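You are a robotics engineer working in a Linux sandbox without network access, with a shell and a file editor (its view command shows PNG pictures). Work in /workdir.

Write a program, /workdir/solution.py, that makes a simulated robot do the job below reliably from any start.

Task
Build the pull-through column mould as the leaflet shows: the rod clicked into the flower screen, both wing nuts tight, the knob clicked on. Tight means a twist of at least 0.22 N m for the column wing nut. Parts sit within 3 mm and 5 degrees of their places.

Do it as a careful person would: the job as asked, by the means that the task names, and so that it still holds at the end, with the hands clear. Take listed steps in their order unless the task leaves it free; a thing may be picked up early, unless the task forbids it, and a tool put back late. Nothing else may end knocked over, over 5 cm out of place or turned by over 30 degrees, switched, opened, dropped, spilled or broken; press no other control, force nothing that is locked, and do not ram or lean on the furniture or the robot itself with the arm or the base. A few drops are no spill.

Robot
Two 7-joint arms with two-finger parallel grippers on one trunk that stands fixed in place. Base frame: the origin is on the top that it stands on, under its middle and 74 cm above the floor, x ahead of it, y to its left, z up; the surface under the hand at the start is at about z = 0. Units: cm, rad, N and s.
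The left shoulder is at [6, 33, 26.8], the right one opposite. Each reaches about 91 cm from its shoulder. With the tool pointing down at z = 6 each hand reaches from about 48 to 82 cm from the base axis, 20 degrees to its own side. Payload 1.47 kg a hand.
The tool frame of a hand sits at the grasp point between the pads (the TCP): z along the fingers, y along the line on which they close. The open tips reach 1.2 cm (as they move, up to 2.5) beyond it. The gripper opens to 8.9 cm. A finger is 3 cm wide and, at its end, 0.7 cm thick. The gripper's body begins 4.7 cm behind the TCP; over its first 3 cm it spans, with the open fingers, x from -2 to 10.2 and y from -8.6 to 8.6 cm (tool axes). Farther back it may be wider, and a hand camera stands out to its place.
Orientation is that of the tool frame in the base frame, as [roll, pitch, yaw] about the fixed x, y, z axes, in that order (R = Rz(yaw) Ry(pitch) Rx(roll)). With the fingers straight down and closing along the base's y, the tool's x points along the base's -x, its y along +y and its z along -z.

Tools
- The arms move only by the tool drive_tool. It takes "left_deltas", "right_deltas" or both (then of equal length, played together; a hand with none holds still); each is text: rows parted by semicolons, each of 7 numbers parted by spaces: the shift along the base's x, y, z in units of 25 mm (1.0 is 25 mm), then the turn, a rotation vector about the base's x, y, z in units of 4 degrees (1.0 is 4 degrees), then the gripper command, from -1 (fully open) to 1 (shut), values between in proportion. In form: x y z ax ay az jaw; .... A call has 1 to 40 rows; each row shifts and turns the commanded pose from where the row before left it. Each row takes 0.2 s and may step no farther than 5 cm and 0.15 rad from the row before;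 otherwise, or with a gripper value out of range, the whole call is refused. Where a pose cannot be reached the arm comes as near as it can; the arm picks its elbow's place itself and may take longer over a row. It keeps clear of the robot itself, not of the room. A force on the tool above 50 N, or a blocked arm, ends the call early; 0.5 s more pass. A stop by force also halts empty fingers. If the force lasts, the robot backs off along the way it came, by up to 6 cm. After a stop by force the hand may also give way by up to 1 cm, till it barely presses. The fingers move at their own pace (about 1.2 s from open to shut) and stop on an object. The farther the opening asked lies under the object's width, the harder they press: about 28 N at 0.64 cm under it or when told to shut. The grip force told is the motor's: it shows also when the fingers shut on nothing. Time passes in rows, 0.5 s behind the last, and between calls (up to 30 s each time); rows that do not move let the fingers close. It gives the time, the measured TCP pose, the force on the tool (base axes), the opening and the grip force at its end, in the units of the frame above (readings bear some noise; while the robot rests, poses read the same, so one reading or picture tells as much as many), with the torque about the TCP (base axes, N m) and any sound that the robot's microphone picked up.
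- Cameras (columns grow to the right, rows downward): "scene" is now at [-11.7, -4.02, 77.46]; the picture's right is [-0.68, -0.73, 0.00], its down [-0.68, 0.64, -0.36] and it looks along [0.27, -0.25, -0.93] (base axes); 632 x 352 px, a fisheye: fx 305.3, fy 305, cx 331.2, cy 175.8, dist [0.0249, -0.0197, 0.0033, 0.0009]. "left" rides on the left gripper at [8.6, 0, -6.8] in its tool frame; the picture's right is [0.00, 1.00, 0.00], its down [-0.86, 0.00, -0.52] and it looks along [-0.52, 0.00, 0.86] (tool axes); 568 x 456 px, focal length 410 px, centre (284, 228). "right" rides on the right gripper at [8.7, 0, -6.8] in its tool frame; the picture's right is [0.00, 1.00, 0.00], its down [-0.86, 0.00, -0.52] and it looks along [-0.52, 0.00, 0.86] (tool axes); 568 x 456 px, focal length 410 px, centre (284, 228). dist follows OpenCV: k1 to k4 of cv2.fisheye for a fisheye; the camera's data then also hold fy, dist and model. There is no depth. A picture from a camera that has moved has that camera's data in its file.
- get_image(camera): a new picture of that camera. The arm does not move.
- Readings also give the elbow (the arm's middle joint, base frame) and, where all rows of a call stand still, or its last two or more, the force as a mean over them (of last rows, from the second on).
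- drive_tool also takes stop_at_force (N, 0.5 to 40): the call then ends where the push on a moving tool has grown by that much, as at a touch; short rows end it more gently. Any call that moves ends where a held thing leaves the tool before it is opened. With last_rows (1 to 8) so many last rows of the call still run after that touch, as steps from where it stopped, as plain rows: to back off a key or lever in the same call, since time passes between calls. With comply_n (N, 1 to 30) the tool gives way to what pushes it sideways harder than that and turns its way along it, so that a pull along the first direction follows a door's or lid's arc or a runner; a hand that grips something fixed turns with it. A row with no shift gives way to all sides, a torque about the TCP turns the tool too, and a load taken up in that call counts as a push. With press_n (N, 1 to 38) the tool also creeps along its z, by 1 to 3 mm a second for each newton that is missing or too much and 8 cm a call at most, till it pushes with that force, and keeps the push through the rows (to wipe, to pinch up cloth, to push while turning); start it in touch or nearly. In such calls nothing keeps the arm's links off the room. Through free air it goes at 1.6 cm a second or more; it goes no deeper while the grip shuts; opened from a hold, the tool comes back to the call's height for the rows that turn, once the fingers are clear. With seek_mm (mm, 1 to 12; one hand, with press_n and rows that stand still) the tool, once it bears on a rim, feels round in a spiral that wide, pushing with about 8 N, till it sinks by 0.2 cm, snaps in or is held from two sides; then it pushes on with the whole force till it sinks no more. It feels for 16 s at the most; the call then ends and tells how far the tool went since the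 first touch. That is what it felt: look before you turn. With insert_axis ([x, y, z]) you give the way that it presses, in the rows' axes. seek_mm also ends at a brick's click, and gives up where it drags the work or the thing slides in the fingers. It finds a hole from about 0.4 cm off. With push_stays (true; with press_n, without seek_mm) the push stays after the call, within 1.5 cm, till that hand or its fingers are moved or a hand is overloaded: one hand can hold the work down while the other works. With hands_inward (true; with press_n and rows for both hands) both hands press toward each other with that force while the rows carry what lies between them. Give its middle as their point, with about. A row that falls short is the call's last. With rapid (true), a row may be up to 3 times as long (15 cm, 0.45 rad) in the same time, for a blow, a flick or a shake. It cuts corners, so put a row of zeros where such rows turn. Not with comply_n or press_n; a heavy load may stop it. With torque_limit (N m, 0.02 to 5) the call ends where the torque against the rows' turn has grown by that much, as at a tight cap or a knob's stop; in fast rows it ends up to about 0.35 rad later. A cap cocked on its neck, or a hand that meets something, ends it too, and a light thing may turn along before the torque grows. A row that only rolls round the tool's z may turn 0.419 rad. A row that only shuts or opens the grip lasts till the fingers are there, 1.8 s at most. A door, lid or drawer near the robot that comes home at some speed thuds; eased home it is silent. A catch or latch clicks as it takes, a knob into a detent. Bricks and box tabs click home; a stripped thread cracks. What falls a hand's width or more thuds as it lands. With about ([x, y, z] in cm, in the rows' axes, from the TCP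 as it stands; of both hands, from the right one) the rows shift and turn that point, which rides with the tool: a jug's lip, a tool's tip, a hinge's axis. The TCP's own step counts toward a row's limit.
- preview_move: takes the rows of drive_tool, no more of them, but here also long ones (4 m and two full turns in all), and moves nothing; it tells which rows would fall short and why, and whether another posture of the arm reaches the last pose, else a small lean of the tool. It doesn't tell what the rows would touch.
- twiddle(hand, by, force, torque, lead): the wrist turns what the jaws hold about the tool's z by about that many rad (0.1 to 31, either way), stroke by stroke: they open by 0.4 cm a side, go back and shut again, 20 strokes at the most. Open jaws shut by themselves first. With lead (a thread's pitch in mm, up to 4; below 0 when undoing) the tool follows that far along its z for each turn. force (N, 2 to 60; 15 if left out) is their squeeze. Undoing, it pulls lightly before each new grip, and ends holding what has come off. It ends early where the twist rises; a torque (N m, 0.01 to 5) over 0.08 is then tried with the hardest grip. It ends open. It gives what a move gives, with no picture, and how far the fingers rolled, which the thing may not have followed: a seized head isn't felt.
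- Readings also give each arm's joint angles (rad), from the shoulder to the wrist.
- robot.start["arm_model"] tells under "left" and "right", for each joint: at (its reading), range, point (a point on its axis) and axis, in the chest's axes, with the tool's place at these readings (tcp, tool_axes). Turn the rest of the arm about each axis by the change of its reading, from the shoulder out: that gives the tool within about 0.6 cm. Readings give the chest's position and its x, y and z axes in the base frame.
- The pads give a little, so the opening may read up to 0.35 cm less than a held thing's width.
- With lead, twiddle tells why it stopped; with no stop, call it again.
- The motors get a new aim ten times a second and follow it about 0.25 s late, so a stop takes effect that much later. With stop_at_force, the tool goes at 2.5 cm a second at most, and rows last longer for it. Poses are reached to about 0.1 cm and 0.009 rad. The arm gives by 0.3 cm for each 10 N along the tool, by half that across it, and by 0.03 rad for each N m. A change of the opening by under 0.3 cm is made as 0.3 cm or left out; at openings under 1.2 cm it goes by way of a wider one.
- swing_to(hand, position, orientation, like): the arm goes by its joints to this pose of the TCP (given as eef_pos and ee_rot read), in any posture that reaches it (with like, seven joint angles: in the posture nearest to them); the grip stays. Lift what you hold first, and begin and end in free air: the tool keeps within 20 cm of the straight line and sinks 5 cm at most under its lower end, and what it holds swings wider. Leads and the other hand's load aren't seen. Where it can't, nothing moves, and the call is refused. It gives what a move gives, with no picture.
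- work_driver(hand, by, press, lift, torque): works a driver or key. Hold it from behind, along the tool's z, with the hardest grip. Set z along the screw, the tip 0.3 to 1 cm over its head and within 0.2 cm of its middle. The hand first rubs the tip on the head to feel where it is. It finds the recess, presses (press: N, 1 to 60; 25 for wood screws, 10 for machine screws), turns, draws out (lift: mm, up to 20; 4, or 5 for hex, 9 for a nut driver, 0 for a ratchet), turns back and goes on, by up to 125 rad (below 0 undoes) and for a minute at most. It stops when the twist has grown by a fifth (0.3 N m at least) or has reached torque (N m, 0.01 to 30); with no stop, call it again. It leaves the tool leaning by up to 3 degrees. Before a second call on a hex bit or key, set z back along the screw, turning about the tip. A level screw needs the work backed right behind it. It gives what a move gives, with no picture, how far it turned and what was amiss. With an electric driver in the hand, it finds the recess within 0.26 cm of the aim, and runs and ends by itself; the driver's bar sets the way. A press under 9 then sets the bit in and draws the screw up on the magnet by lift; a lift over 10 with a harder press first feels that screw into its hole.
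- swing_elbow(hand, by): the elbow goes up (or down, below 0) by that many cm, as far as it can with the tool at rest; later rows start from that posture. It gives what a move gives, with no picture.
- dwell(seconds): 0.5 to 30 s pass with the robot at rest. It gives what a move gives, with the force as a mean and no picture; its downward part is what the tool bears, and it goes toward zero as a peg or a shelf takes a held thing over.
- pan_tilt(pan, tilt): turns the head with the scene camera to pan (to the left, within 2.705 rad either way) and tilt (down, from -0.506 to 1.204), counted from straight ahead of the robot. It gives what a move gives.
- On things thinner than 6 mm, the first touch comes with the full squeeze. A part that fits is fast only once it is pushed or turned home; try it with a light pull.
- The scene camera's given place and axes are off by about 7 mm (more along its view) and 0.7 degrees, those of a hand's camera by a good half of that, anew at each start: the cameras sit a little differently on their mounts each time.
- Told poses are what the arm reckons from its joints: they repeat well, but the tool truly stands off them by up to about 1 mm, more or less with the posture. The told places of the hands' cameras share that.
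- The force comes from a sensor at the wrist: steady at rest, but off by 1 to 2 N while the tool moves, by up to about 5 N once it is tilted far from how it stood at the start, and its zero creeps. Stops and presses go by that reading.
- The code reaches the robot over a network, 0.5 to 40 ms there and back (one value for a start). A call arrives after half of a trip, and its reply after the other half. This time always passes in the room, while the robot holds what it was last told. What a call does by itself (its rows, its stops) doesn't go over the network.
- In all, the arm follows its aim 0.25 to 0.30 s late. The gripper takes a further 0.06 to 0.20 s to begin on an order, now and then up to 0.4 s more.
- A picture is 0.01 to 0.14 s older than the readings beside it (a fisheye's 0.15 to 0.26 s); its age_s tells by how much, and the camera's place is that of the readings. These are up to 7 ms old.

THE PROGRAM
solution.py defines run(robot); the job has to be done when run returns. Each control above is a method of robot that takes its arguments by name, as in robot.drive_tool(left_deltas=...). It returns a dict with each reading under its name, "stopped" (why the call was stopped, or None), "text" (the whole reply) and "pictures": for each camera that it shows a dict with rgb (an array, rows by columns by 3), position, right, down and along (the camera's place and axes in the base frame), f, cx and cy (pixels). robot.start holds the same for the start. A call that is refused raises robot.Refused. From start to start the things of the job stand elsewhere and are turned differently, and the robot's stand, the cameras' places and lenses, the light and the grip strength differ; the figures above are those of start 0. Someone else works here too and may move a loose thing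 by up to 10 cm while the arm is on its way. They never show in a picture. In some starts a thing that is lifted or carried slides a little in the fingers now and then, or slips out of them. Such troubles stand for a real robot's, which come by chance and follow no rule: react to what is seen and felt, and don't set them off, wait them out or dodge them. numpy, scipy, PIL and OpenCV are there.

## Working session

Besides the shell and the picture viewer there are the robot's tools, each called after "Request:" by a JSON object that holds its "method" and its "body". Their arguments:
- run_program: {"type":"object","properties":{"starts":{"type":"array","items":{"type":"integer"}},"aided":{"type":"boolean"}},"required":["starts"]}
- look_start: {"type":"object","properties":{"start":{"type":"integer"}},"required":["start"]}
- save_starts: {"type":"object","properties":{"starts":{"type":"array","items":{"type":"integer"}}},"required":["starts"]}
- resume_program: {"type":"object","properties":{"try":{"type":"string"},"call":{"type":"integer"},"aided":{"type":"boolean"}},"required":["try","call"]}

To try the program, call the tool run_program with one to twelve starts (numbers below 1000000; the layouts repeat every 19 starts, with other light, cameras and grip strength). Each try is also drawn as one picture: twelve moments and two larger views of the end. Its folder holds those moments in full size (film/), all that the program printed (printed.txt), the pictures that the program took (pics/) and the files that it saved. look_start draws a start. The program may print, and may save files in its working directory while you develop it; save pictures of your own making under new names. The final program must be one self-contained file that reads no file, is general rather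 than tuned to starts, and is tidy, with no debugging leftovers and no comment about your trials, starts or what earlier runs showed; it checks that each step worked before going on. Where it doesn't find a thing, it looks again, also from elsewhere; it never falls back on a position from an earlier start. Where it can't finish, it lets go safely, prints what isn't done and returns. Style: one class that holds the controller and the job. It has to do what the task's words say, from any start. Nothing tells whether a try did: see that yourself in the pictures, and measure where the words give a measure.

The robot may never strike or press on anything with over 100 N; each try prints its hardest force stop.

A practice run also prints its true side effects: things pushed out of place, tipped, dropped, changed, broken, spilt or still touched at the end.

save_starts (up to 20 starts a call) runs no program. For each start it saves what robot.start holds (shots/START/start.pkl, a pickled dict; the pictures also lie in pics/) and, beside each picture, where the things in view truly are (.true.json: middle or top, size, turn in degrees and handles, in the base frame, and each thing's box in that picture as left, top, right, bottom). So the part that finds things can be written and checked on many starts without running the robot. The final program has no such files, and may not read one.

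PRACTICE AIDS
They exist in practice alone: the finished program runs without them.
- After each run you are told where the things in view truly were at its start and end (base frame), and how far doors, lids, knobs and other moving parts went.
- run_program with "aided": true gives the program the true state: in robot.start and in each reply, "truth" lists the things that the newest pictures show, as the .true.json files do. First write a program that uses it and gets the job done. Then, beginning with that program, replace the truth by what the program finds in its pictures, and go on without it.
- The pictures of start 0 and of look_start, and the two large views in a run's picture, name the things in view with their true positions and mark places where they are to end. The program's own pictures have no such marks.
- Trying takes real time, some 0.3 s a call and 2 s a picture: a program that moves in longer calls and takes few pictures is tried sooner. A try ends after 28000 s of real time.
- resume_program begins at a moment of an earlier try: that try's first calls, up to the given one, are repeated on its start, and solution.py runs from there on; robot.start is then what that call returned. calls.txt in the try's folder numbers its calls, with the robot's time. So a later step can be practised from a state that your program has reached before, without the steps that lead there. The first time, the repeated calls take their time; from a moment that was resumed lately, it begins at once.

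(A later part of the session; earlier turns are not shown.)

```bash
cd /workdir; cat src/e_job.py | head -520
```

```text
    # ------------------------------------------------------------------ choosing grips

    def standing_grips(self, name, rough):
        """Ways to take a standing part; a rough grip only serves to move it to a better place."""
        kind = kind_of(name)
        part = PARTS[kind]
        leans = {"tube": TUBE_LEANS, "plug": (0, 10, -10, 18, -18)}.get(kind, (0, 10, -10, 18, -18, 26, -26))
        headings = (0, 180) if kind == "bar" or (kind == "nut" and not rough) else range(0, 360, 15)
        offsets = (0.0, -3.0, 3.0) if kind == "bar" else (0.0,)
        opening = part.opening + 2.0 * (rough and kind == "nut")
        if rough:
            leans, offsets = (0, 15, 30, 45, -15, -30), (0.0, -3.0, 3.0, -6.5, 6.5) if kind == "bar" else (0.0, 0.8)
        for lean, offset, heading in product(leans, offsets, headings):
            axes = tool_axes(heading, lean)
            tips = about_z(heading) @ (-offset, 0, part.tip + 1.5 * abs(np.sin(np.radians(lean))))
            pose = frame(tips - axes[:, 2] * tip_reach(part.width), axes)
            if over_table(self.poses[name] @ pose, part.width) > 0.1:
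                yield SimpleNamespace(pose=pose, width=part.width, opening=opening, rough=rough, style=(lean, offset),
                                      cost=0.3 * abs(lean - leans[0]) + (lean > 0) + 2 * abs(offset))

    def fallen_grips(self, name):
        """Rough grips across the widest place of a fallen part; the nearer to upright they can stand it, the better."""
        kind, lying = kind_of(name), self.poses[name]
        part, length = PARTS[kind], np.eye(3)[0 if kind == "bar" else 2]
        on_the_way = np.vstack([body_balls(kind) - (*height * lying[2, :3], 0) for height in range(4)])
        for side, heading, lean in product((0, 90) if kind == "bar" else (0,), range(0, 360, 15), range(-180, 180, 10)):
            axes = about_x(side) @ tool_axes(heading, lean)
            _, slant, rise = lying[2, :3] @ axes
            contacts, width = pinch_of(kind, axes[:, 1]) if abs(slant) < 0.52 and rise < -0.3 else (None, np.inf)
            for later, hold in enumerate(part.holds if width < 6.5 else ()):
                shift = hold * length - 0.8 * axes[:, 2] * bool(side)    # a bar on its side is taken by its upper edge
                for pose, margin in pinch_poses(lying, axes, contacts + shift, width):
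                    if clearance(pose, width + 2.4, on_the_way) > 0.3:
                        stood = stand_up(kind, pose, width + 1.2)
                        leans = 180 - np.array([tilt_of(lying @ pose), tilt_of(stood @ pose)])
                        tipping = max(0.0, tilt_of(stood) - bearing((part.height, part.width)) / 2)
                        drop = corners_of(kind, stood)[:, 2].min()
                        cost = 0.1 * tilt_of(stood) + 0.2 * tipping * part.height + 3 * drop + later + 4 / margin
                        cost += np.sum((leans / 30) ** 2) + 12 * abs(slant) + leans[0] * (kind == "rod")
                        yield SimpleNamespace(pose=pose, width=width, opening=width + 2.4, rough=True,
                                              style=(lean, hold, round(margin, 2)), cost=cost)

    def seat(self, name):
        """Where a part belongs in the mould."""
        x = {"first nut": POST_SPACING, "second nut": -POST_SPACING}.get(name, 0.0)
        return self.poses["base"] @ upright(x, 0, PARTS[kind_of(name)].seat)

    def seat_turns(self, hand, name, grip):
        """The turns of a part on its seat that a hand can make with this grip, as (cost, turn), best first."""
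        part = PARTS[kind_of(name)]
        balls = self.obstacles([name, *{"plug", "screen", "tube", "bar"} & set(self.fitted)])
        balls = balls[balls[:, 2] > 2.0]
        options = []
        for turn in (0, 180) if name == "bar" else range(0, 360, 15):
            pose = spun(self.seat(name), turn) @ grip
            over = shifted(pose, z=part.over - part.seat)
            if apart(self.within_span(hand, over), over) < 0.01:
                folded = np.linalg.norm(self.wrist(hand, pose)[0] - self.shoulder[hand]) < 14.0
                options.append((self.strain(hand, pose, part.width + 1.2, balls) + 4.0 * folded, turn))
        return sorted(option for option in options if np.isfinite(option[0]))

    def seat_turn(self, name, grip):
        """The best of these turns that the robot says the working hand can reach with room to spare, or None."""
        load = SimpleNamespace(name=name, pose=inverse(grip))
        for _, turn in self.seat_turns(self.hand, name, grip)[:8]:
            goal = spun(self.seat(name), turn) @ grip
            way = self.route(self.hand, self.aim[self.hand], goal, PARTS[kind_of(name)].width, load)
            if self.in_reach(way + [shifted(goal, z=-2.0)]):
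                return turn
        return None

    def choose_grip(self, name, tried):
        """Picks the hand and the grip for a part, unlike the tool poses already tried, and brings that hand to work."""
        pose, balls = self.poses[name], self.obstacles([name])
        standing = [self.standing_grips(name, rough) for rough in (False, True) if tilt_of(pose) < 25]
        for grips in standing + [self.fallen_grips(name)]:
            options, placing = [], {}
            for grip, hand in product(grips, HANDS):
                cost = grip.cost + self.strain(hand, pose @ grip.pose, grip.opening, balls) + 5.0 * (hand != self.hand)
                if np.isfinite(cost) and not grip.rough:
                    if (hand, grip.style) not in placing:
                        placing[hand, grip.style] = min(self.seat_turns(hand, name, grip.pose), default=(np.inf,))[0]
                    cost += placing[hand, grip.style]
                if np.isfinite(cost):
                    cost += sum(15.0 for old in tried if alike(old, pose @ grip.pose, 1.5))
                    options.append((cost, hand, grip))
            options.sort(key=lambda option: option[0])
            for hand in dict.fromkeys(option[1] for option in options):
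                self.use(hand)
                useless = []
                for grip in [option[2] for option in options if option[1] == hand][:60]:
                    if grip.style in useless:
                        continue
                    way = self.route(hand, self.aim[hand], pose @ grip.pose, grip.opening)
                    descent = [shifted(pose @ grip.pose, z=height) for height in range(2, 24, 2)]
                    gap = min(clearance(corner, grip.opening, balls) for corner in way[-5:] + descent)
                    if gap > 0.2 and self.in_reach(way):
                        if grip.rough or self.seat_turn(name, grip.pose) is not None:
                            self.trace("grip", name, grip.style, grip.rough)
                            return grip
                        useless.append(grip.style)
        raise RuntimeError(f"no hand can take the {name} where it is")

    # ------------------------------------------------------------------ handling

    def still_there(self, name, slack):
        """Looks at a part again; False where it has been moved."""
        expected = self.poses[name]
        return self.locate(name) and alike(self.poses[name], expected, slack)

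    def take(self, name):
        """Picks a part up, looking at it again on the way in case it has been moved."""
        tried = []
        for _ in range(10):
            if name == "rod" and tilt_of(self.poses[name]) > 25:
                self.search("rest")    # it is to be stood up there
            grip = self.choose_grip(name, tried)
            goal = self.poses[name] @ grip.pose
            hover = corners_of(kind_of(name), self.poses[name])[:, 2].max() + 2.0 - over_table(goal, grip.width)
            tried.append(goal)
            self.grip(grip.opening)
            self.travel(shifted(goal, z=hover), slack=1.5)
            if not self.still_there(name, 1.0):
                continue
            goal = self.poses[name] @ grip.pose
            self.move(shifted(goal, z=hover - 1.0))
            if self.move(shifted(goal, z=0.3), 0.5, stop_at_force=6) and self.miss(shifted(goal, z=0.3)) < 0.5:
                self.settle(goal)
                if not self.still_there(name, 0.6 if grip.rough else 0.3):
                    continue
                if self.close_on(name, grip):
                    self.rise(4.5, 1.0)
                    if not grip.rough:
                        return
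                    self.set_aside()
                    continue
            self.move(shifted(goal, z=hover))
            self.search(name)
        raise RuntimeError(f"could not get hold of the {name}")

    def close_on(self, name, grip):
        """Shuts the fingers on a part; False, with the fingers open again, where they do not find its width."""
        self.grip(grip.width - 1.0 if grip.width > 3.0 else 0.0)
        if not grip.width - 0.45 < self.sense("width") < max(grip.width + 0.45, grip.opening - 1.7):
            self.grip(grip.opening)
            return False
        pose = inverse(grip.pose) if grip.rough else inverse(self.tool()) @ self.poses[name]
        centred = shifted(pose, y=-middle_of(kind_of(name), pose)[1])
        self.load = SimpleNamespace(name=name, width=grip.width, pose=centred)
        return True

    def holding_at(self, place, height=0.0):
        """The tool's pose that holds the load at a height over a place."""
        return shifted(place, z=height) @ inverse(self.load.pose)

    def feel_down(self, place, probe, near, slack):
        """Lowers the load from near over a place, shifted by a probe; False, and up again, where it stops short."""
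        aim = shifted(place, *about_z(heading_of(self.tool()))[:, :2] @ probe)
        self.settle(self.holding_at(aim, near), self.load.pose[:3, 3])
        depth = min(0.6, over_table(self.holding_at(aim), self.load.width) - 0.1)
        for force in (5, 9):
            self.move(self.holding_at(aim, -depth), 0.2, stop_at_force=force)
            gap = (self.tool() @ self.load.pose)[2, 3] - place[2, 3]
            self.trace("gap", self.load.name, gap)
            if gap < slack or self.clicked():
                return True
        self.move(self.holding_at(aim, max(near, gap) + 0.7), 0.5)
        return False

    def free_places(self):
        """Places where the load can be stood down and both hands can get at it, best first."""
        free = self.bare & ~self.off_table & ~footprint(self.obstacles())
        room = np.minimum(ndimage.distance_transform_edt(free) * CELL, 10.0)[::12, ::12].ravel()
        places = TABLE[::12, ::12].reshape(-1, 3)
        cost = 0.05 * np.linalg.norm(places - self.tool()[:3, 3], axis=1) - room
        cost += 0.1 * np.linalg.norm(places - COMMON_GROUND, axis=1)
        rest = [carry(self.poses["rest"], (0, 0, ROD_IN_REST))] * (self.load.name == "rod")
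        return rest + list(places[cost.argsort()[:40]])

    def set_aside(self):
        """Puts the load down on a free place, as upright as the grip allows, and sees how it has come to stand."""
        name, hand = self.load.name, self.hand
        balls, opening = self.obstacles(), min(FULL_OPENING, self.sense("width") + 1.2)
        stood = stand_up(kind_of(name), inverse(self.load.pose), opening)
        for free in self.free_places():
            cost, turn = min((self.strain(hand, self.holding_at(upright(*free, turn) @ stood), opening, balls), turn)
                             for turn in range(0, 360, 15))
            place = upright(*free, turn) @ stood
            goal = self.holding_at(place)
            if np.isfinite(cost) and self.in_reach(self.route(hand, self.aim[hand], goal, opening, self.load)):
                self.travel(self.holding_at(place, 5.0), slack=1.5)
                if any(self.feel_down(place, probe, 3.8, 1.5) for probe in PROBES[:None if free[2] else 1]):
                    break
        else:
            raise RuntimeError(f"there is no room to put the {name} down")
        self.load, self.poses[name] = None, place
        self.grip(opening)
        self.move(self.aim[hand] @ frame((0, 0, -2.0)), 1.0)
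        self.rise(corners_of(kind_of(name), place)[:, 2].max() + 4.5 - self.tool()[2, 3])
        if tilt_of(self.tool()) < 145:
            self.climb()
            self.search(name)
        else:
            self.locate(name)

    def bring_over(self):
        """Carries the load to just over its seat; gives the turn with which it is to go on."""
        name = self.load.name
        part = PARTS[kind_of(name)]
        for _ in range(4):
            self.locate_load()
            turn = self.seat_turn(name, inverse(self.load.pose))
            if turn is None:
                self.edge_away()
                continue
            above = self.holding_at(spun(self.seat(name), turn), part.over - part.seat + 2.5)
            self.travel(self.within_span(self.hand, above), slack=1.5)
            if self.check("base", self.locate_load()):
                self.move(self.holding_at(spun(self.seat(name), turn), part.over - part.seat))
                return turn
            self.search("base")
        raise RuntimeError(f"the {self.hand} hand cannot bring the {name} to the mould")

    def insert(self):
        """Lowers the load into the mould till it is felt to stand on its seat."""
        name = self.load.name
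        part = PARTS[kind_of(name)]
        turn, near = self.bring_over(), part.entry - part.seat + 0.5
        self.move(self.holding_at(spun(self.seat(name), turn), near + 0.7), 0.5, stop_at_force=6)
        for probe in PROBES:
            view = self.locate_load()
            self.check("base", view)
            if name == "rod" and not self.seen_at("screen", self.poses["screen"], [view]):
                raise RuntimeError("the screen has shifted under the rod")
            self.poses[name] = spun(self.seat(name), turn)
            if self.feel_down(self.poses[name], probe, near, 0.6 if name in CLICKING else 0.25):
                return
        raise RuntimeError(f"the {name} does not go down onto its seat")

    def push(self, force, depth=0.6):
        """Pushes straight down till a click is heard, the force is reached or the hand has sunk by depth."""
        floor = self.tool()[2, 3] - depth
        for _ in range(40):
            felt = self.sense("force")
            if self.clicked() or felt[2] > force or self.tool()[2, 3] < floor:
                break
            self.drive([shifted(self.aim[self.hand], *np.clip(0.015 * felt[:2], -0.05, 0.05), -0.25)] * 3)
        self.trace("push")
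        aim = self.aim[self.hand]
        self.move(shifted(aim, z=self.tool()[2, 3] - aim[2, 3]))

    def place(self, name):
        """Takes a part from the table to its seat, and sees that it stays there."""
        part = PARTS[kind_of(name)]
        self.sounds = ""
        self.take(name)
        self.insert()
        clear = shifted(self.aim[self.hand], z=part.height - part.tip + 2.0)
        if name == "plug":
            self.push(10.0)
        if name in CLICKING:
            self.push(26.0, 4.0 if name == "rod" else 0.6)    # a rod that slides in the fingers meets the palm
        self.load = None
        self.grip(part.width + 1.2)
        self.move(clear, 2.0)
        if not self.on_seat(name, [self.look()]):
            raise RuntimeError(f"the {name} is not seen on its seat")

    def press_home(self, name):
        """Pushes a part that has not clicked in the grip with the fingertips on its top."""
        self.grip(0.0)
        top = carry(self.poses[name], (0, 0, PARTS[name].height)) + (0, 0, tip_reach(0.0))
        pose = frame(top, tool_axes(bearing(top - self.shoulder[self.hand]) + 180))
        self.travel(shifted(pose, z=2.0))
        self.settle(shifted(pose, z=1.0))
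        self.move(shifted(pose, z=-0.5), 0.2, stop_at_force=4)
        self.push(30.0)
        self.rise(2.0)
        if not self.clicked():
            raise RuntimeError(f"the {name} does not click")

    # ------------------------------------------------------------------ wing nuts

    def nut_station(self, name):
        """Brings a hand to work that can turn over a nut; gives its pose with the last joint in the middle."""
        position = (*self.seat(name)[:2, 3], NUT_HOME + 0.8 + tip_reach(2.2))
        balls = self.obstacles(self.fitted + [name, "base"])
        options = []
        for hand, bias in product(HANDS, (0, -40, 40)):
            pose = frame(position, tool_axes(bearing(position - self.shoulder[hand]) + 180 + bias))
            cost = max(self.strain(hand, spun(pose, turn), 4.8, balls) for turn in range(-90, 91, 30))
            options.append((cost + 5.0 * (hand != self.hand), hand, pose))
        for _, hand, pose in sorted(options, key=lambda option: option[0]):
            self.use(hand)
            sweep = [spun(pose, turn) for turn in (45, 90, 0, -45, -90)]
            if self.in_reach(self.route(hand, self.aim[hand], pose, 4.8) + sweep):
                return pose
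        raise RuntimeError(f"no hand can turn the {name}")

    def run_down(self, name):
        """Spins a nut down its post between loosely shut fingers, which push the wings but cannot drag the post."""
        middle = self.nut_station(name)
        self.grip(4.8)
        wings = wrap(bearing(self.poses[name][:3, 0]) - bearing(middle[:3, 0]), 180)

        def sweep(a, b, step):
            return [spun(middle, turn) for turn in np.linspace(a, b, int(abs(b - a) / step) + 2)[1:]]

        self.travel(shifted(spun(middle, wings), z=3.0))
        if not self.on_seat(name, [self.look()]):
            raise RuntimeError(f"the {name} is not on its post")
        middle[:2, 3] = self.poses[name][:2, 3]
        self.move(spun(middle, wings), 0.5, stop_at_force=6)
        self.settle(spun(middle, wings))
        if self.miss(spun(middle, wings)) > 0.5:
            raise RuntimeError(f"the fingers do not get round the {name}")
        self.grip(2.2)
        for _ in range(20):
            if not self.drive(sweep(wings, -90, 15), torque_limit=0.11):
                self.trace("strokes", _)
                return middle
            self.drive([4.8] + sweep(-90, 90, 22) + [2.2])
            wings = 90
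        raise RuntimeError(f"the {name} does not take its thread")

    def twist(self, samples):
        """The torque against a clockwise turn, as a mean of several readings."""
        torques = []
        for _ in range(samples):
            self.rest(2)
            torques.append(self.sense("ft_torque")[2])
        return np.mean(torques)

    def turn_on(self, turn, room):
        """Grips a snug nut and turns it on, bearing down on it; gives the torque and the turn still to be made."""
        zero, bias = self.twist(3), self.sense("force")
        self.grip(0.0)
        spread = self.sense("width") + 0.13
        floor = self.tool()[2, 3] - 0.4    # fingertips on the bar would rub on it
        torque = light = 0.0
        while min(turn, room) > 0:
            felt = self.sense("force") - bias
            sink = np.clip(0.03 * (felt[2] - NUT_PRESS), -0.3 * (self.tool()[2, 3] > floor), 0.1)
            step = 7.0 if torque < 0.5 else 3.0
            self.move(shifted(spun(self.aim[self.hand], -step), *np.clip(0.01 * felt[:2], -0.06, 0.06), sink))
            now = self.twist(2) - zero
            torque, turn, room = max(torque, now), turn - step, room - step
            light += step * (0.1 < now < NUT_TORQUE[0])
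            for _ in range(10):    # where the wings force the fingers apart, the nut is given time to follow
                if self.sense("width") > spread:
                    self.rest(8)
            if self.sense("width") > spread or now < torque - 0.25:    # it is at its end, or the base turns along
                turn = 0.0
            elif torque > NUT_TORQUE[0]:    # a nut that has long run lightly gets this stiff only at its end
                turn = min(turn, (NUT_TORQUE[1] - torque) / NUT_STIFFNESS, 6.0 if light > 45.0 else turn)
        self.trace('tight', turn, torque)
        self.move(spun(self.tool(), 6.0))
        self.grip(4.8)
        return torque, turn

    def tighten(self, name, middle):
        """Turns a snug nut tight, with a fresh grip where the wrist runs out of room."""
        torque, turn = 0.0, 150.0
        while turn > 0:
            at = wrap(bearing(self.tool()[:3, 0]) - bearing(middle[:3, 0]))
            wings = wrap(at + WING_PLAY - 40, 180) + 40
            self.drive([4.8] + [spun(middle, angle) for angle in np.linspace(at, wings, 26)])
            self.settle(shifted(spun(middle, wings), z=-0.1))
            reached, turn = self.turn_on(turn + WING_PLAY, wings + 125)
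            torque, middle[:2, 3] = max(torque, reached), self.tool()[:2, 3]
        self.poses[name] = upright(*self.seat(name)[:2, 3], NUT_HOME, bearing(self.tool()[:3, 0]) + WING_PLAY)
        self.rise(3.0)
        self.locate("base")
        if torque < NUT_TORQUE[0]:
            raise RuntimeError(f"the {name} does not come tight")

    # ------------------------------------------------------------------ the job

    def fit(self, name):
        """Brings one part to its seat, unless it is there already, and fastens it."""
        if name not in self.fitted:
            self.place(name)
        if name in CLICKING and not self.clicked():
            self.press_home(name)
        if kind_of(name) == "nut":
            self.tighten(name, self.run_down(name))

    def let_go(self):
        """Lifts the hand clear, and puts down what it still holds."""
        if self.load:
            self.climb(max(self.tool()[2, 3] + 3.0, CARRY_HEIGHT))
            self.set_aside()
        elif self.sense("gripper_force") > 3.0:
            self.grip(min(FULL_OPENING, self.sense("width") + 2.0))
        self.climb()

    def persist(self, step, name=None):
        """Does a step, starting it afresh where it goes wrong."""
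        for attempt in range(ATTEMPTS):
            try:
                if attempt:
                    self.let_go()
                    if name:
                        self.search(name)
                    if name == "rod" and name not in self.fitted:    # it may have pushed the screen off its seat
                        self.search("screen")
                        self.fit("screen")
                return step(name) if name else step()
            except self.troubles as trouble:
                if attempt == ATTEMPTS - 1:
                    raise
                print(f"Trying again: {trouble}.")

    def build(self):
        """Does the whole job, and ends with the hands clear whether or not it worked."""
        to_do = list(STEPS)
        try:
            self.persist(self.survey)
            while to_do:
                self.persist(self.fit, to_do[0])
                to_do.pop(0)
            print("The mould is built.")
        except self.troubles as trouble:
            print(f"Stopped: {trouble}. Not done: {', '.join(to_do)}.")
        try:
            self.let_go()
        except self.troubles as trouble:
            print(f"The hand is not clear: {trouble}.")
```

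```bash
cd /workdir; cat src/a_head.py
```

```text
"""Builds the pull-through column mould in the order of its leaflet.

Lengths are in cm, forces in N, torques in N m and angles in degrees unless a name says otherwise.
A pose is a 4 x 4 matrix in the base frame. A part's frame sits in the middle of its foot, with z up
and x along its length.
"""
from itertools import product
from types import SimpleNamespace

import cv2
import numpy as np
from numpy.linalg import inv as inverse
from scipy import ndimage, optimize
from scipy.spatial import ConvexHull, distance
from scipy.spatial.transform import Rotation

HANDS = ("right", "left")
PARK_BEARING = {"right": -145.0, "left": 80.0}
READY_BEARING = {"right": 29.0, "left": -16.0}
PARK_RADIUS, SWING_RADIUS = 52.0, 38.0
HIGH_UP = 38.0                # a hand at this height is clear of everything
CARRY_HEIGHT = 23.0           # the least at which it crosses the table
FAR_SIDE = 69.0               # no part of a hand goes farther ahead, for a wall stands behind the table
WRIST_SPAN = (10.6, 63.5)     # least and greatest distance from a shoulder to its wrist
MAX_ROLL = 150.0              # of the last joint, with a reserve
FULL_OPENING = 8.9
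TOOL_DOWN = np.diag([-1.0, 1.0, -1.0])

FAINT_EDGE = 0.035            # change of brightness or colour from one pixel to the next
CELL = 0.25                   # of the maps of the table
TABLE = np.stack(np.meshgrid(np.arange(-6, 74, CELL), np.arange(-68, 42, CELL), [0.0], indexing="ij"), -1)[:, :, 0]

SURVEY = ((24, -51), (43, -42), (28, -21), (43, -13), (39, 11), (20, 7))
COMMON_GROUND = (32, 0, 0)    # both hands get at things there


def table_of(columns, **rows):
    return {kind: SimpleNamespace(**dict(zip(columns, row))) for kind, row in rows.items()}


# level: height at which a thing is mapped; low and high: its brightness, warmth and magenta against wood;
# afar and close: the least score at which it counts as seen from above and from close by;
# turn: how far its turn may be misjudged at first (0 where it is round).
LOOKS = table_of(
    ("level", "low", "high", "afar", "close", "turn"),
    base=(1.2, (-9, -9, -0.1), (-0.25, -0.2, 0.2), 0.25, 0.35, 10),
    plug=(1.0, (-9, -0.2, 0.4), (9, 0.48, 9), 0.30, 0.38, 0),
    screen=(0.4, (-9, -9, -9), (9, 0.0, -0.17), 0.25, 0.42, 0),
    knob=(1.5, (-9, 0.42, 0.25), (9, 9, 9), 0.20, 0.40, 0),
    bar=(1.0, (-0.5, -9, -0.05), (9, -0.19, 0.15), 0.33, 0.36, 10),
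    rest=(0.4, (-9, -9, -0.1), (-0.5, -0.15, 0.2), 0.31, 0.35, 0),
    rod=(0.4, (-1.2, -9, -0.4), (9, 9, 0.15), 0.20, 0.35, 0),
    tube=(6.0, (-0.8, -0.7, -0.08), (0.5, 0.15, 0.08), 0.16, 0.25, 0),
    nut=(1.2, (-1.2, -9, -0.05), (9, -0.13, 0.15), 0.15, 0.40, 90),
    paper=(0.0, (-9, -0.42, -0.05), (9, -0.1, 0.15)))

LEAFLET_FOOT = 9.65           # from the front edge of a standing leaflet to its ridge
LEAFLET_TOP = 26.5
POST_SPACING = 6.0            # from the middle of the base
POST_TOP = 17.0
NUT_HOME = 15.0               # the top of the guide bar
NUT_TORQUE = (0.34, 1.0)      # the least and the most; the job asks for 0.22, and the nut also rubs on the bar
NUT_STIFFNESS = 0.0125        # growth of that torque for each degree
NUT_PRESS = 15.0              # keeps the base from turning with a nut
WING_PLAY = 27.0              # the fingers turn this far round a nut before they push its wings

# width: between the fingers; opening: of the gripper round it; tip: height of the fingertips over its foot;
# seat: height of the foot in the mould; entry: where it first meets the mould; over: from where it is lowered
# straight down; fallen: the tilts at which it can lie; holds: where along its length it may be taken then.
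PARTS = table_of(
    ("radius", "height", "width", "opening", "tip", "seat", "entry", "over", "fallen", "holds"),
    plug=(3.1, 2.05, 4.9, 7.0, 0.55, 1.4, 1.9, 14.5, (170,), (0,)),
    screen=(2.4, 2.2, 1.6, 3.6, 0.7, 3.1, 3.5, 14.5, (131, 180), (0,)),
    rod=(0.4, 17.0, 0.8, 3.2, 13.4, 3.9, 5.3, 6.8, (90,), (6, 4, 1.5, -1.5)),
    tube=(2.9, 12.0, 5.8, 7.6, 9.0, 1.8, 3.9, 22.3, (90,), (3, 4.5, 1)),
    bar=(1.1, 1.2, 2.2, 4.0, 0.25, 13.8, 20.8, 22.3, (90,), (0, -3, 3, -6, 6)),
    nut=(1.9, 2.0, 1.6, 3.6, 0.25, 15.6, 17.0, 18.5, (90, 180), (0,)),
    knob=(1.35, 2.8, 2.7, 4.6, 0.5, 19.5, 20.8, 22.3, (88, 180), (0,)))
ROD_IN_REST = 0.5             # height of its foot
ROD_BRASS = 2.38              # length of its brass foot
TUBE_LEANS = (-25, -35, 25)   # so that the top of the rod passes the palm
# Where a part is tried, one after the other, when it does not go down: ahead of the hand, and across.
PROBES = [(0, 0)] + [(r * np.cos(a), r * np.sin(a))
                     for r in (0.17, 0.36, 0.55) for a in np.radians((0, 180, 60, 240, 120, 300))]
STEPS = ("plug", "screen", "rod", "tube", "bar", "first nut", "second nut", "knob")
CLICKING = ("rod", "knob")
ATTEMPTS = 7                  # at each step


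# ---------------------------------------------------------------------- poses

def rotation(vector_rad):
    return Rotation.from_rotvec(vector_rad).as_matrix()


def turn_between(a, b):
    """The rotation vector (rad, base axes) that takes the axes of pose a to those of pose b."""
    return Rotation.from_matrix(b[:3, :3] @ a[:3, :3].T).as_rotvec()


def about_z(angle):
    c, s = np.cos(np.radians(angle)), np.sin(np.radians(angle))
    return np.array([[c, -s, 0.0], [s, c, 0.0], [0.0, 0.0, 1.0]])


def about_y(angle):
    c, s = np.cos(np.radians(angle)), np.sin(np.radians(angle))
    return np.array([[c, 0.0, s], [0.0, 1.0, 0.0], [-s, 0.0, c]])


def about_x(angle):
    return about_z(-90) @ about_y(angle) @ about_z(90)


def frame(position=(0.0, 0.0, 0.0), axes=np.eye(3)):
    pose = np.eye(4)
    pose[:3, :3], pose[:3, 3] = axes, position
    return pose


def upright(x, y, z=0.0, yaw=0.0):
    return frame((x, y, z), about_z(yaw))


def carry(pose, points):
    return np.asarray(points) @ pose[:3, :3].T + pose[:3, 3]


def shifted(pose, x=0.0, y=0.0, z=0.0):
    return frame((x, y, z)) @ pose


def spun(pose, angle):
    """The pose turned about the vertical through its own origin."""
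    return frame(pose[:3, 3], about_z(angle) @ pose[:3, :3])


def unit(vectors):
    return vectors / (np.linalg.norm(vectors, axis=-1, keepdims=True) + 1e-12)


def wrap(angle, period=360.0):
    return (angle + period / 2) % period - period / 2


def bearing(vector):
    return np.degrees(np.arctan2(vector[1], vector[0]))


def tilt_of(pose):
    return np.degrees(np.arctan2(np.linalg.norm(pose[:2, 2]), pose[2, 2]))


def heading_of(tool):
    """The bearing towards which the hand camera looks."""
    return bearing(tool[:3, 1]) - 90


def apart(a, b):
    """The distance between two poses as seen from above."""
    return np.linalg.norm(a[:2, 3] - b[:2, 3])


def alike(a, b, slack):
    return apart(a, b) < slack and np.linalg.norm(turn_between(a, b)) < 0.4 * slack


def tool_axes(heading, lean=0.0):
    """Fingers down with the camera looking towards heading; a lean swings the tips that way too."""
    return about_z(heading) @ about_y(-lean) @ TOOL_DOWN


def tip_reach(opening):
    """How far the fingertips stand beyond the TCP: they swing on links."""
    return np.sqrt(4.2 ** 2 - (opening / 2 - 1.4) ** 2) - 1.7


def ramp(a, b, step=3.0, turn_rad=0.13):
    """Evenly spaced poses from just after a up to b."""
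    shift, turn = b[:3, 3] - a[:3, 3], turn_between(a, b)
    count = int(max(1, np.ceil(np.linalg.norm(shift) / step), np.ceil(np.linalg.norm(turn) / turn_rad)))
    return [frame(a[:3, 3] + shift * t, rotation(turn * t) @ a[:3, :3]) for t in np.arange(1, count + 1) / count]


# ---------------------------------------------------------------------- shapes of the hand and the parts

def hand_boxes(opening):
    """The hand as boxes in the tool frame, mirrored in y: x, y and z limits and a corner radius."""
    y, tip = opening / 2, tip_reach(opening)
    return np.array([
        (-1.5, 1.5, y, y + 0.75, tip - 1.3, tip, 0.0),
        (-1.55, 1.55, y, y + 1.35, tip - 3.8, tip - 1.3, 0.0),
        (-1.55, 1.55, y, y + 2.3, tip - 5.4, tip - 3.8, 0.3),
        (-1.4, 1.4, y, y + 3.3, tip - 6.5, tip - 5.4, 0.6),
        (-0.8, 0.8, y, min(y + 5.0, 8.6), tip - 9.3, tip - 6.5, 0.2),
        (-2.1, 2.1, -5.2, 5.2, -7.7, -4.6, 0.5),
        (-3.4, 3.4, -5.0, 5.0, -12.0, -7.7, 2.2),
        (-3.75, 3.75, -4.6, 4.6, -15.0, -12.0, 3.0),
        (-3.9, 3.9, -3.9, 3.9, -28.0, -15.0, 3.8),
        (-1.1, 1.1, -5.4, 5.4, -17.7, -15.5, 0.0),
        (-5.8, -3.0, -1.7, 1.7, -12.2, -7.7, 0.0),
        (3.0, 8.0, -0.5, 0.5, -13.0, -9.0, 0.0),
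        (7.1, 10.9, -1.5, 1.5, -10.3, -6.5, 0.0)])


def hand_points(opening):
    """Points all over the hand, in the tool frame."""
    boxes = hand_boxes(opening)
    mix = np.array(list(product((0, 0.5, 1), repeat=3)))[:, None]
    points = (boxes[:, 0:6:2] * mix + boxes[:, 1:6:2] * (1 - mix)).reshape(-1, 3)
    return np.vstack([points, points * (1, -1, 1)])


def over_table(pose, opening):
    """How far the hand could sink; all but its pads have to keep a margin."""
    points = hand_points(opening)
    return np.min(carry(pose, points)[:, 2] - 0.4 * (points[:, 2] < 0))


def before_wall(pose):
    """How far the hand could go on ahead."""
    return FAR_SIDE - carry(pose, hand_points(FULL_OPENING))[:, 0].max()


def clearance(pose, opening, balls):
    """The least gap between the hand at pose and the balls (rows of x, y, z and radius)."""
    boxes = hand_boxes(opening)
    points = carry(inverse(pose), balls[:, :3])
    points[:, 1] = np.abs(points[:, 1])
    near = np.hypot(points[:, 0], points[:, 1]) < 16.0 + balls[:, 3]
    if not near.any():
        return 5.0
    low, high, corner = boxes[:, 0:6:2], boxes[:, 1:6:2], boxes[:, 6]
    outside = np.maximum(low - points[near, None], points[near, None] - high)
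    flat = outside[..., :2] + corner[:, None]
    across = np.linalg.norm(np.maximum(flat, 0), axis=-1) + np.minimum(flat.max(-1), 0) - corner
    along = outside[..., 2]
    gaps = np.hypot(np.maximum(across, 0), np.maximum(along, 0)) + np.minimum(np.maximum(across, along), 0)
    return min(5.0, (gaps.min(1) - balls[near, 3]).min())


def body_balls(kind):
    """Balls that fill a thing, in its own frame."""
    if kind == "base":
        balls = [(x, y, 0.6, 0.85) for x in np.linspace(-7.2, 7.2, 10) for y in np.linspace(-4.2, 4.2, 6)]
        for x in (-POST_SPACING, POST_SPACING):
            balls += [(x, 0, z, 0.3) for z in np.arange(2.7, POST_TOP)] + [(x, 0, 13.4, 0.6)]
    elif kind == "tube":
        balls = [(*about_z(a)[:2, 0] * 2.4, z, 0.6) for a in range(0, 360, 30) for z in np.linspace(0.5, 11.5, 7)]
    elif kind == "rod":
        balls = [(0, 0, z, 0.4) for z in np.linspace(0.4, 16.6, 18)]
    elif kind == "rest":
        balls = [(0, 0, 0, 2.4), (0, 0, 2.6, 1.1)]
    elif kind == "bar":
        balls = [(x, y, 0.6, 0.65) for x in np.linspace(-6.8, 6.8, 13) for y in (-0.5, 0.5)]
    elif kind == "nut":
        balls = [(x, 0, 1.0, 1.0) for x in (-1, 0, 1)]
    else:
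        part = PARTS[kind]
        size = min(part.height / 2, part.radius)
        balls = [(*about_z(a)[:2, 0] * (part.radius - size), part.height / 2, size) for a in range(0, 360, 45)]
    return np.array(balls, float)


def kind_of(name):
    return name.split()[-1]
```

```bash
cd /workdir; cat src/b_shapes.py src/c_motion.py
```

```text
def lathe(*profile, x=0.0):
    """The corners of a round, upright body whose profile lists radius and height."""
    return [(x + r * np.cos(a), r * np.sin(a), z) for r, z in profile for a in np.radians(range(0, 360, 12))]


def prism(outline, *heights):
    return [(x, y, z) for x, y in outline for z in heights]


def shape(bodies, rings, spacing, clear=False):
    """What a camera can see of convex bodies and of rings on them: points on edges, with the faces beside them."""
    hulls = [ConvexHull(corners) for corners in bodies]
    edges = []
    for hull in hulls:
        for face, corner in product(range(hull.nsimplex), range(3)):
            other = hull.neighbors[face, corner]
            normals = hull.equations[[face, other], :3]
            if face < other and normals[0] @ normals[1] < 0.9999:
                ends = hull.points[np.delete(hull.simplices[face], corner)]
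                edges.append((*ends, normals, normals[0] @ normals[1] < 0.6))
    for ring in map(np.array, rings):
        edges += [(a, b, [(0, 0, 1 if a[2] else -1)] * 2, True) for a, b in zip(ring, np.roll(ring, 1, 0))]
    samples, offset = [], spacing / 2
    for a, b, normals, sharp in edges:
        length = np.linalg.norm(b - a)
        samples += [(a + unit(b - a) * s, unit(b - a), normals, sharp)
                    for s in np.arange(offset, length, max(spacing, length / 30))]
        offset = (offset + 0.618 * spacing) % spacing
    points, tangents, normals, sharp = map(np.array, zip(*samples))
    return SimpleNamespace(points=points, tangents=tangents, normals=normals, sharp=sharp, clear=clear,
                           bodies=[hull.points for hull in hulls],
                           walls=[] if clear else [np.unique(hull.equations.round(4), axis=0) for hull in hulls])


def build_shapes():
    plate = [(np.sign(np.cos(a)) * 7.0 + np.cos(a), np.sign(np.sin(a)) * 4.0 + np.sin(a))
             for a in np.radians([q + a for q in range(0, 360, 90) for a in np.linspace(1, 89, 5)])]
    posts = [lathe(*profile, x=x) for x in (-POST_SPACING, POST_SPACING)
             for profile in ([(0.29, 1.4), (0.29, 16.6), (0.1, POST_TOP)], [(0.55, 13.3), (0.55, 13.7)])]
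    wing = [(0.7, 0.2), (1.62, 0.68), (1.86, 1.5), (1.7, 2.0), (1.2, 2.0), (0.7, 1.2)]
    wings = [[(side * x, y, z) for x, z, y in prism(wing, -0.21, 0.21)] for side in (-1, 1)]
    return {
        "base": shape([prism(plate, 0.3, 1.22), lathe((3.62, 1.2), (3.62, 1.85))] + posts, [lathe((3.33, 1.85))], 0.3),
        "plug": shape([lathe((3.05, 0), (3.07, 0.36)), lathe((2.45, 0.3), (2.45, 1.08), (2.25, 1.68))], [], 0.15),
        "screen": shape([lathe((2.4, 0), (2.4, 0.37)), lathe((0.8, 0.35), (0.8, 2.2))], [lathe((0.56, 2.2))], 0.12),
        # The rod's polished sides mirror their surroundings, so its flat top counts several times.
        "rod": shape([lathe((0.23, 0), (0.39, 0.3), (0.39, 16.68), (0.23, 17.0))],
                     [lathe((0.39, ROD_BRASS))] * 3 + [lathe((0.23, 17.0))] * 6, 0.1),
        "rest": shape([lathe((2.4, 0), (2.4, 0.38)), lathe((1.1, 0.35), (1.1, 3.5))], [], 0.2),
        "tube": shape([lathe((2.9, 0), (2.9, 12.0))], [lathe((2.48, 12.0)), lathe((2.5, 0))], 0.3, clear=True),
        "bar": shape([prism(product((-7.4, 7.4), (-1.1, 1.1)), 0, 1.2)],
                     [lathe((0.5 if x else 0.62, 1.2), x=x) for x in (-POST_SPACING, 0, POST_SPACING)], 0.2),
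        "nut": shape([lathe((0.8, 0), (0.8, 1.2))] + wings, [lathe((0.33, 1.2))], 0.1),
        "knob": shape([lathe((1.22, 0), (1.22, 1.9)),
                       lathe((0.9, 0.8), (1.22, 1.38), (1.34, 1.94), (1.17, 2.5), (0.83, 2.8))],
                      [lathe((0.83, 2.8)), lathe((0.6, 0)), lathe((0.41, 0))], 0.08),
        "finger": shape([prism(product((-1.6, 1.6), (0, 0.8)), -4.0, 0.1),
                         prism(product((-1.6, 1.6), (0, 1.5)), -4.0, -1.1),
                         prism(product((-1.7, 1.7), (0.2, 3.3)), -7.0, -3.6)], [], 3.0),
    }


SHAPES = build_shapes()


def corners_of(kind, pose):
    return carry(pose, np.vstack([(0, 0, 0), *SHAPES[kind].bodies]))


def middle_of(kind, pose):
    return carry(pose, (0, 0, corners_of(kind, np.eye(4))[:, 2].max() / 2))


def resting(kind, axes, place=(0.0, 0.0, 0.0)):
    """The pose of a thing that has these axes and rests on the table with its middle over a place."""
    pose = frame(axes=axes)
    return shifted(pose, *(place - middle_of(kind, pose))[:2], -corners_of(kind, pose)[:, 2].min())


def settled(kind, pose):
    """A measured pose, made to rest flat on the table where it nearly does; a round part gets a level x axis."""
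    tilt, hinge = tilt_of(pose), unit(np.cross((0, 0, 1), pose[:3, 2]))
    if not LOOKS[kind].turn:
        pose = frame(pose[:3, 3], about_z(bearing(hinge)) @ about_x(tilt))
    excess = min((tilt - flat for flat in (0, *PARTS[kind].fallen)), key=abs)
    flat = resting(kind, rotation(-hinge * np.radians(excess)) @ pose[:3, :3], middle_of(kind, pose))
    return flat if np.abs(corners_of(kind, flat) - corners_of(kind, pose)).max() < 0.75 else pose


def turned_over(kind, pose):
    return pose @ frame((0, 0, PARTS[kind].height), about_x(180))


def pinch_of(kind, line):
    """Where pads that close along a line touch a part, and how far apart; infinitely far where they would skid."""
    corners = corners_of(kind, np.eye(4))
    a, b = (corners[reach > reach.max() - 0.03].mean(0) for reach in (corners @ line, -corners @ line))
    return np.array([a, b]), np.ptp(corners @ line) if unit(a - b) @ line > 0.92 else np.inf


def pinch_poses(lying, axes, contacts, width):
    """Tool poses that pinch a part at two contacts and keep off the table, each with its margin on the pads."""
    for offset in (0.0, -0.6, 0.6, -1.05, 1.05):
        at_tips = frame(contacts.mean(0) - axes @ (offset, 0, tip_reach(width)), axes)
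        height = min(over_table(lying @ at_tips, opening) for opening in (width, width + 2.4))
        for depth in set(np.minimum((1.5, 0.9, 0.45), (0.03 - height) / (lying[2, :3] @ axes[:, 2]))):
            pose = at_tips @ frame((0, 0, depth))
            x, _, z = carry(inverse(pose), contacts).T
            margin = min(1.5 - np.abs(x).max(), tip_reach(width) - z.max())
            if margin > 0.2:
                yield pose, margin


def stand_up(kind, grip, opening):
    """The best pose for a hand with this grip to let a part go in: near to upright, and on or just over the table."""
    hinge, options = unit(np.cross((0, 0, 1), grip[:3, 2] - 0.01 * grip[:3, 0])), []
    for tilt in range(0, 180, 5):
        pose = resting(kind, rotation(hinge * np.radians(tilt)))
        drop = max(0.0, 0.05 - over_table(pose @ grip, opening))
        if tilt_of(pose @ grip) > 89:
            options.append((tilt + 30 * drop + 30 * drop ** 2, shifted(pose, z=drop)))
            if not drop:
                break
    return min(options, key=lambda option: option[0])[1]


def level_pivot(kind, pose):
    """A level frame in the middle of a thing, as seen from the thing."""
    return inverse(pose) @ upright(*middle_of(kind, pose), bearing(pose[:3, 0]))



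class MouldBuilder:
    """Finds the parts with the hand cameras and puts them together, checking every step."""

    def __init__(self, robot):
        self.robot = robot
        self.troubles = (RuntimeError, ValueError, robot.Refused)
        self.reading = robot.start
        chest = np.array(robot.start["chest position"])
        self.shoulder = {h: chest + robot.start["arm_model"][h]["point"][0] for h in HANDS}
        self.aim = {h: self.tool(h) for h in HANDS}
        self.opening = {h: FULL_OPENING for h in HANDS}
        self.hand = "left"        # the one at work, which is parked before the other begins
        self.columns = np.array([(x, y, z, 6.3) for x, y, _ in (chest, *self.shoulder.values())
                                 for z in range(0, 30, 4)])
        self.mount = {h: np.eye(4) for h in HANDS}    # where a camera truly sits, seen from its told pose
        self.calibrated = []
        self.wood = {}            # per hand: the tone of the table in its camera
        self.bare = np.zeros(TABLE.shape[:2], bool)
        self.off_table = ~self.bare
        self.poses = {}           # of the things on the table and in the mould
        self.fitted = []          # names of the parts in the mould
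        self.leaflets = self.clutter = np.zeros((0, 4))
        self.load = None          # what the hand holds: name, width, and pose in the tool frame
        self.sounds = ""

    # ------------------------------------------------------------------ readings

    def tool(self, hand=None):
        hand = hand or self.hand
        axes = Rotation.from_euler("xyz", self.reading[hand + "_ee_rot"]).as_matrix()
        return frame(self.reading[hand + "_eef_pos"], axes)

    def sense(self, what):
        return np.array(self.reading[f"{self.hand}_{what}"], float)

    def note(self, reading):
        self.reading = reading
        self.sounds += str(reading.get("heard", ""))

    def clicked(self):
        return "snap" in self.sounds or "click" in self.sounds

    # ------------------------------------------------------------------ moving

    def rows(self, hand, steps):
        """Rows for steps, which are poses or openings, with the aim and opening that they end on."""
        aim, opening, rows = self.aim[hand], self.opening[hand], []
        for step in steps:
            shift = turn = np.zeros(3)
            if np.ndim(step):
                shift, turn = np.round(step[:3, 3] - aim[:3, 3], 2), np.round(turn_between(aim, step), 3)
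                aim = frame(aim[:3, 3] + shift, rotation(turn) @ aim[:3, :3])
            else:
                opening = step
            numbers = [*shift / 2.5, *np.degrees(turn) / 4, 1 - 2 * opening / FULL_OPENING]
            rows.append(" ".join(f"{number:.5f}" for number in numbers))
        return {hand + "_deltas": "; ".join(rows)}, aim, opening

    def drive(self, steps, **options):
        """Takes the working hand through the steps; False where it was stopped on the way."""
        hand = self.hand
        for first in range(0, len(steps), 40):
            rows, self.aim[hand], self.opening[hand] = self.rows(hand, steps[first:first + 40])
            self.note(self.robot.drive_tool(**rows, **options))
            if self.reading["stopped"]:
                self.aim[hand] = self.tool()
            self.check_load()
            if self.reading["stopped"]:
                return False
        return True

    def check_load(self):
        gone = "left the tool" in str(self.reading["stopped"])
        if self.load and (gone or self.sense("width") < self.load.width - 0.55):
            lost, self.load = self.load, None
            self.poses[lost.name] = upright(*self.tool()[:2, 3])
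            raise RuntimeError(f"the {lost.name} slipped out of the fingers")

    def move(self, goal, step=3.0, **options):
        return self.drive(ramp(self.aim[self.hand], goal, step), **options)

    def rise(self, height, step=2.0):
        goal = shifted(self.aim[self.hand], z=height)
        self.move(goal, step)
        self.miss(goal)

    def grip(self, opening):
        self.drive([opening])

    def rest(self, rows=3):
        """Stands still, which gives a steady force reading."""
        self.drive([self.aim[self.hand]] * rows)

    def miss(self, goal):
        """How far the tool, in free air, is from goal. An aim that it has not reached is given up."""
        tool = self.tool()
        miss = max(np.linalg.norm(tool[:3, 3] - goal[:3, 3]), 12 * np.linalg.norm(turn_between(tool, goal)))
        if miss > 0.5:
            self.aim[self.hand] = tool
        return miss

    def settle(self, goal, point=(0.0, 0.0, 2.0), slack=0.04):
        """Moves to goal and takes up the joints' play, till point (tool frame) is where it should be or touches."""
        aim = goal
        for _ in range(5):
            if not self.move(aim, 1.0, stop_at_force=8):
                break
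            self.aim[self.hand] = goal
            miss = carry(goal, point) - carry(self.tool(), point)
            level = np.linalg.norm(turn_between(self.tool(), goal)) < 0.012
            if level and np.linalg.norm(miss[:2]) < slack and abs(miss[2]) < 0.1:
                break
            aim = shifted(goal, *0.7 * miss) if level else goal @ inverse(self.tool()) @ goal

    def wrist(self, hand, pose):
        """Where the wrist is with the tool at pose, and the roll that this asks of the last joint."""
        along = pose[:3, 2]
        flange = pose[:3, 3] - 24.7 * along
        forearm = unit((flange - self.shoulder[hand]) * (1, 1, 0)) - (0, 0, 1.1 * (1 + along[2]))
        outward = unit(forearm - along * (forearm @ along))
        return flange - 7.6 * outward, -bearing(outward @ pose[:3, :2])

    def within_span(self, hand, pose):
        """The pose, drawn back from the wall, and towards the shoulder where the arm is too short for it."""
        pose = shifted(pose, x=min(0.0, before_wall(pose) - 1.0))
        arm = self.wrist(hand, pose)[0] - self.shoulder[hand]
        longest = np.sqrt(max(WRIST_SPAN[1] ** 2 - arm[2] ** 2, 1.0))
        return shifted(pose, *unit(arm[:2]) * min(0.0, longest - np.linalg.norm(arm[:2])))

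    def bodies(self, without=()):
        """Balls for the things of the job, apart from the load."""
        balls = [np.zeros((0, 4))]
        for name, pose in self.poses.items():
            if name not in without and not (self.load and self.load.name == name):
                body = body_balls(kind_of(name))
                balls.append(np.c_[carry(pose, body[:, :3]), body[:, 3]])
        return np.vstack(balls)

    def obstacles(self, without=()):
        """Balls for everything that the hand has to keep off."""
        return np.vstack([self.leaflets, self.clutter, self.bodies(without)])

    def strain(self, hand, pose, opening, balls):
        """How awkward a pose is for a hand; infinite where it is out of reach or in collision."""
        wrist, roll = self.wrist(hand, pose)
        span = np.linalg.norm(wrist - self.shoulder[hand])
        stretched = pose[:2, 2] @ unit(pose[:2, 3] - self.shoulder[hand][:2]) > 0.15 - 0.8 * pose[2, 2]
        if not WRIST_SPAN[0] < span < WRIST_SPAN[1] or abs(roll) > MAX_ROLL or stretched:
            return np.inf
        gap = min(clearance(pose, opening, balls), clearance(pose, opening, self.columns), before_wall(pose),
                  np.min(np.linalg.norm(balls[:, :3] - wrist, axis=1) - balls[:, 3], initial=20.0) - 6.5)
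        if gap < 0.25:
            return np.inf
        return 4.0 * max(0.0, 2.0 - gap) ** 2 + (roll / 120) ** 4 + 0.5 * max(0.0, span - 58, 16 - span)

    def arc(self, hand, start, goal, height):
        """Poses at one height from over start to over goal, round the shoulder, with the wrist in range."""
        def polar(pose):
            arm = pose[:2, 3] - self.shoulder[hand][:2]
            tilt = np.cross((0, 0, -1), pose[:3, 2])
            tilt = unit(tilt) * np.arctan2(np.linalg.norm(tilt), -pose[2, 2])
            heading = bearing(-rotation(-tilt) @ pose[:3, 0])
            roll = self.wrist(hand, pose)[1]
            heading = bearing(arm) + 180 - roll + wrap(heading - bearing(arm) - 180 + roll)
            return np.r_[np.linalg.norm(arm), bearing(arm), heading, about_z(-heading) @ tilt]

        a, b = polar(start), polar(goal)
        change = np.abs(b - a)
        length = max(change[0], np.radians(change[1]) * max(a[0], b[0]))
        count = int(max(length / 3, change[2] / 15, *change[3:] * 6)) + 2
        poses = []
        for radius, angle, heading, *tilt in np.linspace(a, b, count):
            position = (*self.shoulder[hand][:2] + radius * about_z(angle)[:2, 0], height)
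            poses.append(self.within_span(hand, frame(position, about_z(heading) @ rotation(tilt) @ TOOL_DOWN)))
        return poses

    def safe_height(self, hand, pose, points, balls):
        """How high the tool has to be at a pose for the wrist and points (tool frame) to pass over the balls."""
        wrist = self.wrist(hand, pose)[0]
        points = np.vstack([carry(pose, points), wrist + list(product((-4, 4), (-4, 4), [-6]))])
        reach = np.linalg.norm(points[:, :2] - pose[:2, 3], axis=1).max() + 8.0
        balls = balls[np.linalg.norm(balls[:, :2] - pose[:2, 3], axis=1) < reach]
        below = distance.cdist(points[:, :2], balls[:, :2]) < balls[:, 3] + 2.5
        tops = np.where(below, balls[:, 2] + balls[:, 3], 2.0).max(1, initial=2.0)
        arm = wrist - self.shoulder[hand]
        cramped = 17.0 ** 2 - arm[:2] @ arm[:2]
        unfolded = np.sqrt(cramped) - arm[2] if cramped > 0 else -np.inf
        return pose[2, 3] + max(np.max(tops + 2.5 - points[:, 2]), unfolded)

    def route(self, hand, start, goal, opening, load=None):
        """Corners of a way from start up, across and down to goal. A load goes no higher than it has to."""
        balls = self.obstacles([load.name] if load else [])
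        level = max(start[2, 3], goal[2, 3], CARRY_HEIGHT)
        across = self.arc(hand, start, goal, level)
        heights = np.array([self.safe_height(hand, pose, hand_points(opening), balls) for pose in across])
        if load:
            body = body_balls(kind_of(load.name))
            points = np.vstack([corners_of(kind_of(load.name), load.pose), carry(load.pose, body[:, :3])])
            balls = np.vstack([balls, (*self.poses["base"][:2, 3], POST_TOP - 5.0, 5.0)])
            level = [self.safe_height(hand, pose, points, balls) for pose in across]
        heights = ndimage.maximum_filter1d(np.maximum(heights, level).clip(max=45.0), 3)
        heights[[0, -1]] = np.maximum(heights[[0, -1]], (start[2, 3], goal[2, 3]))
        heights = np.minimum(np.maximum.accumulate(heights), np.maximum.accumulate(heights[::-1])[::-1])
        corners = [shifted(pose, z=height - pose[2, 3]) for pose, height in zip([start, *across[1:-1], goal], heights)]
        return [self.within_span(hand, pose) for a, b in zip([start] + corners, corners + [goal])
                for pose in ramp(a, b, 6.0, 0.3)] + [goal]

    def lift_elbow(self):
        """Swings the elbow back up where it has drifted to one side."""
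        shoulder = self.shoulder[self.hand]
        sideways = about_z(bearing(self.wrist(self.hand, self.tool())[0] - shoulder))[:, 1]
        if abs((self.sense("elbow") - shoulder) @ sideways) > 12.0:
            self.note(self.robot.swing_elbow(hand=self.hand, by=30.0))
            self.check_load()

    def travel(self, goal, slack=0.5):
        """Takes the working hand to goal over everything that stands on the table, with the elbow kept up."""
        corners = self.route(self.hand, self.aim[self.hand], goal, float(self.sense("width")), self.load)
        while corners:
            leg, corners = [self.aim[self.hand]] + corners[:10], corners[10:]
            steps = [pose for a, b in zip(leg, leg[1:]) if not np.allclose(a, b)
                     for pose in ramp(a, b, 3.0 if self.load else 4.0, 0.14)]
            free = self.drive(steps)
            miss, sag = self.miss(leg[-1]), leg[-1][2, 3] - self.tool()[2, 3]
            if not free or sag > 3.0 or miss > slack + 3.0 * bool(corners):
                raise RuntimeError(f"the {self.hand} hand did not get to {np.round(goal[:3, 3], 1)}")
            self.lift_elbow()

    def in_reach(self, corners):
        """Asks the robot whether the working hand can follow these poses."""
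        stride = -(-len(corners) // 39)
        rows = self.rows(self.hand, corners[:-1:stride] + corners[-1:])[0]
        return "fall short" not in self.robot.preview_move(**rows)["text"]

    def edge_away(self):
        """Moves a hand that sticks next to the robot itself a little up and away from the nearest column."""
        away = min(self.tool()[:2, 3] - self.columns[:, :2], key=np.linalg.norm)
        goal = shifted(self.aim[self.hand], *3.0 * unit(away), 1.5)
        self.move(goal, 1.0, stop_at_force=6)
        self.miss(goal)

    def climb(self, height=HIGH_UP):
        """Lifts the hand straight up; where it sticks, it edges away and points down. False where it stays low."""
        for attempt in range(4):
            if attempt % 2:
                self.edge_away()
            start = self.aim[self.hand]
            if start[2, 3] < height:
                goal = frame((*start[:2, 3], height), tool_axes(heading_of(start)) if attempt > 1 else start[:3, :3])
                steps = [self.within_span(self.hand, pose) for pose in ramp(start, goal)]
                self.drive(steps)
                self.miss(steps[-1])
                self.lift_elbow()
            if self.tool()[2, 3] > height - 4.0:
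                return True
        return False

    def swing(self, goal, radius=SWING_RADIUS):
        """Swings the working arm to a bearing from its shoulder: high up, drawn in, and in short arcs."""
        hand = self.hand
        if not self.climb():
            raise RuntimeError(f"the {hand} hand cannot be lifted clear")
        start = bearing(self.tool()[:3, 3] - self.shoulder[hand])
        on_the_way = np.linspace(start, goal, int(abs(goal - start) / 45) + 2)[1:-1]
        for angle, reach in [*product(on_the_way, [SWING_RADIUS]), (goal, radius)]:
            position = np.r_[self.shoulder[hand][:2] + reach * about_z(angle)[:2, 0], HIGH_UP]
            orientation = Rotation.from_matrix(tool_axes(angle + 180)).as_euler("xyz")
            first_joint = np.radians(angle) * self.robot.start["arm_model"][hand]["axis"][0][2]
            self.note(self.robot.swing_to(hand=hand, position=position.tolist(), orientation=orientation.tolist(),
                                          like=[float(first_joint), 0.0, 0.0, 1.7, 0.0, 1.5, 0.0]))
            self.aim[hand] = self.tool()
            if self.reading["stopped"]:
                raise RuntimeError(f"the {hand} hand met something on its way")

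    def nearest_hand(self, place):
        return min(HANDS, key=lambda h: np.linalg.norm(place[:2] - self.shoulder[h][:2]) + 15.0 * (h != self.hand))

    def use(self, hand):
        """Makes hand the working one, with its upper arm untwisted, and parks the other."""
        if hand != self.hand:
            self.swing(PARK_BEARING[self.hand], PARK_RADIUS)
            self.hand = hand
            self.swing(READY_BEARING[hand])
        elif abs(self.sense("joint angles")[2]) > 1.0:
            self.swing(READY_BEARING[hand])
        if "base" in self.poses and hand not in self.calibrated:
            self.calibrate()
```

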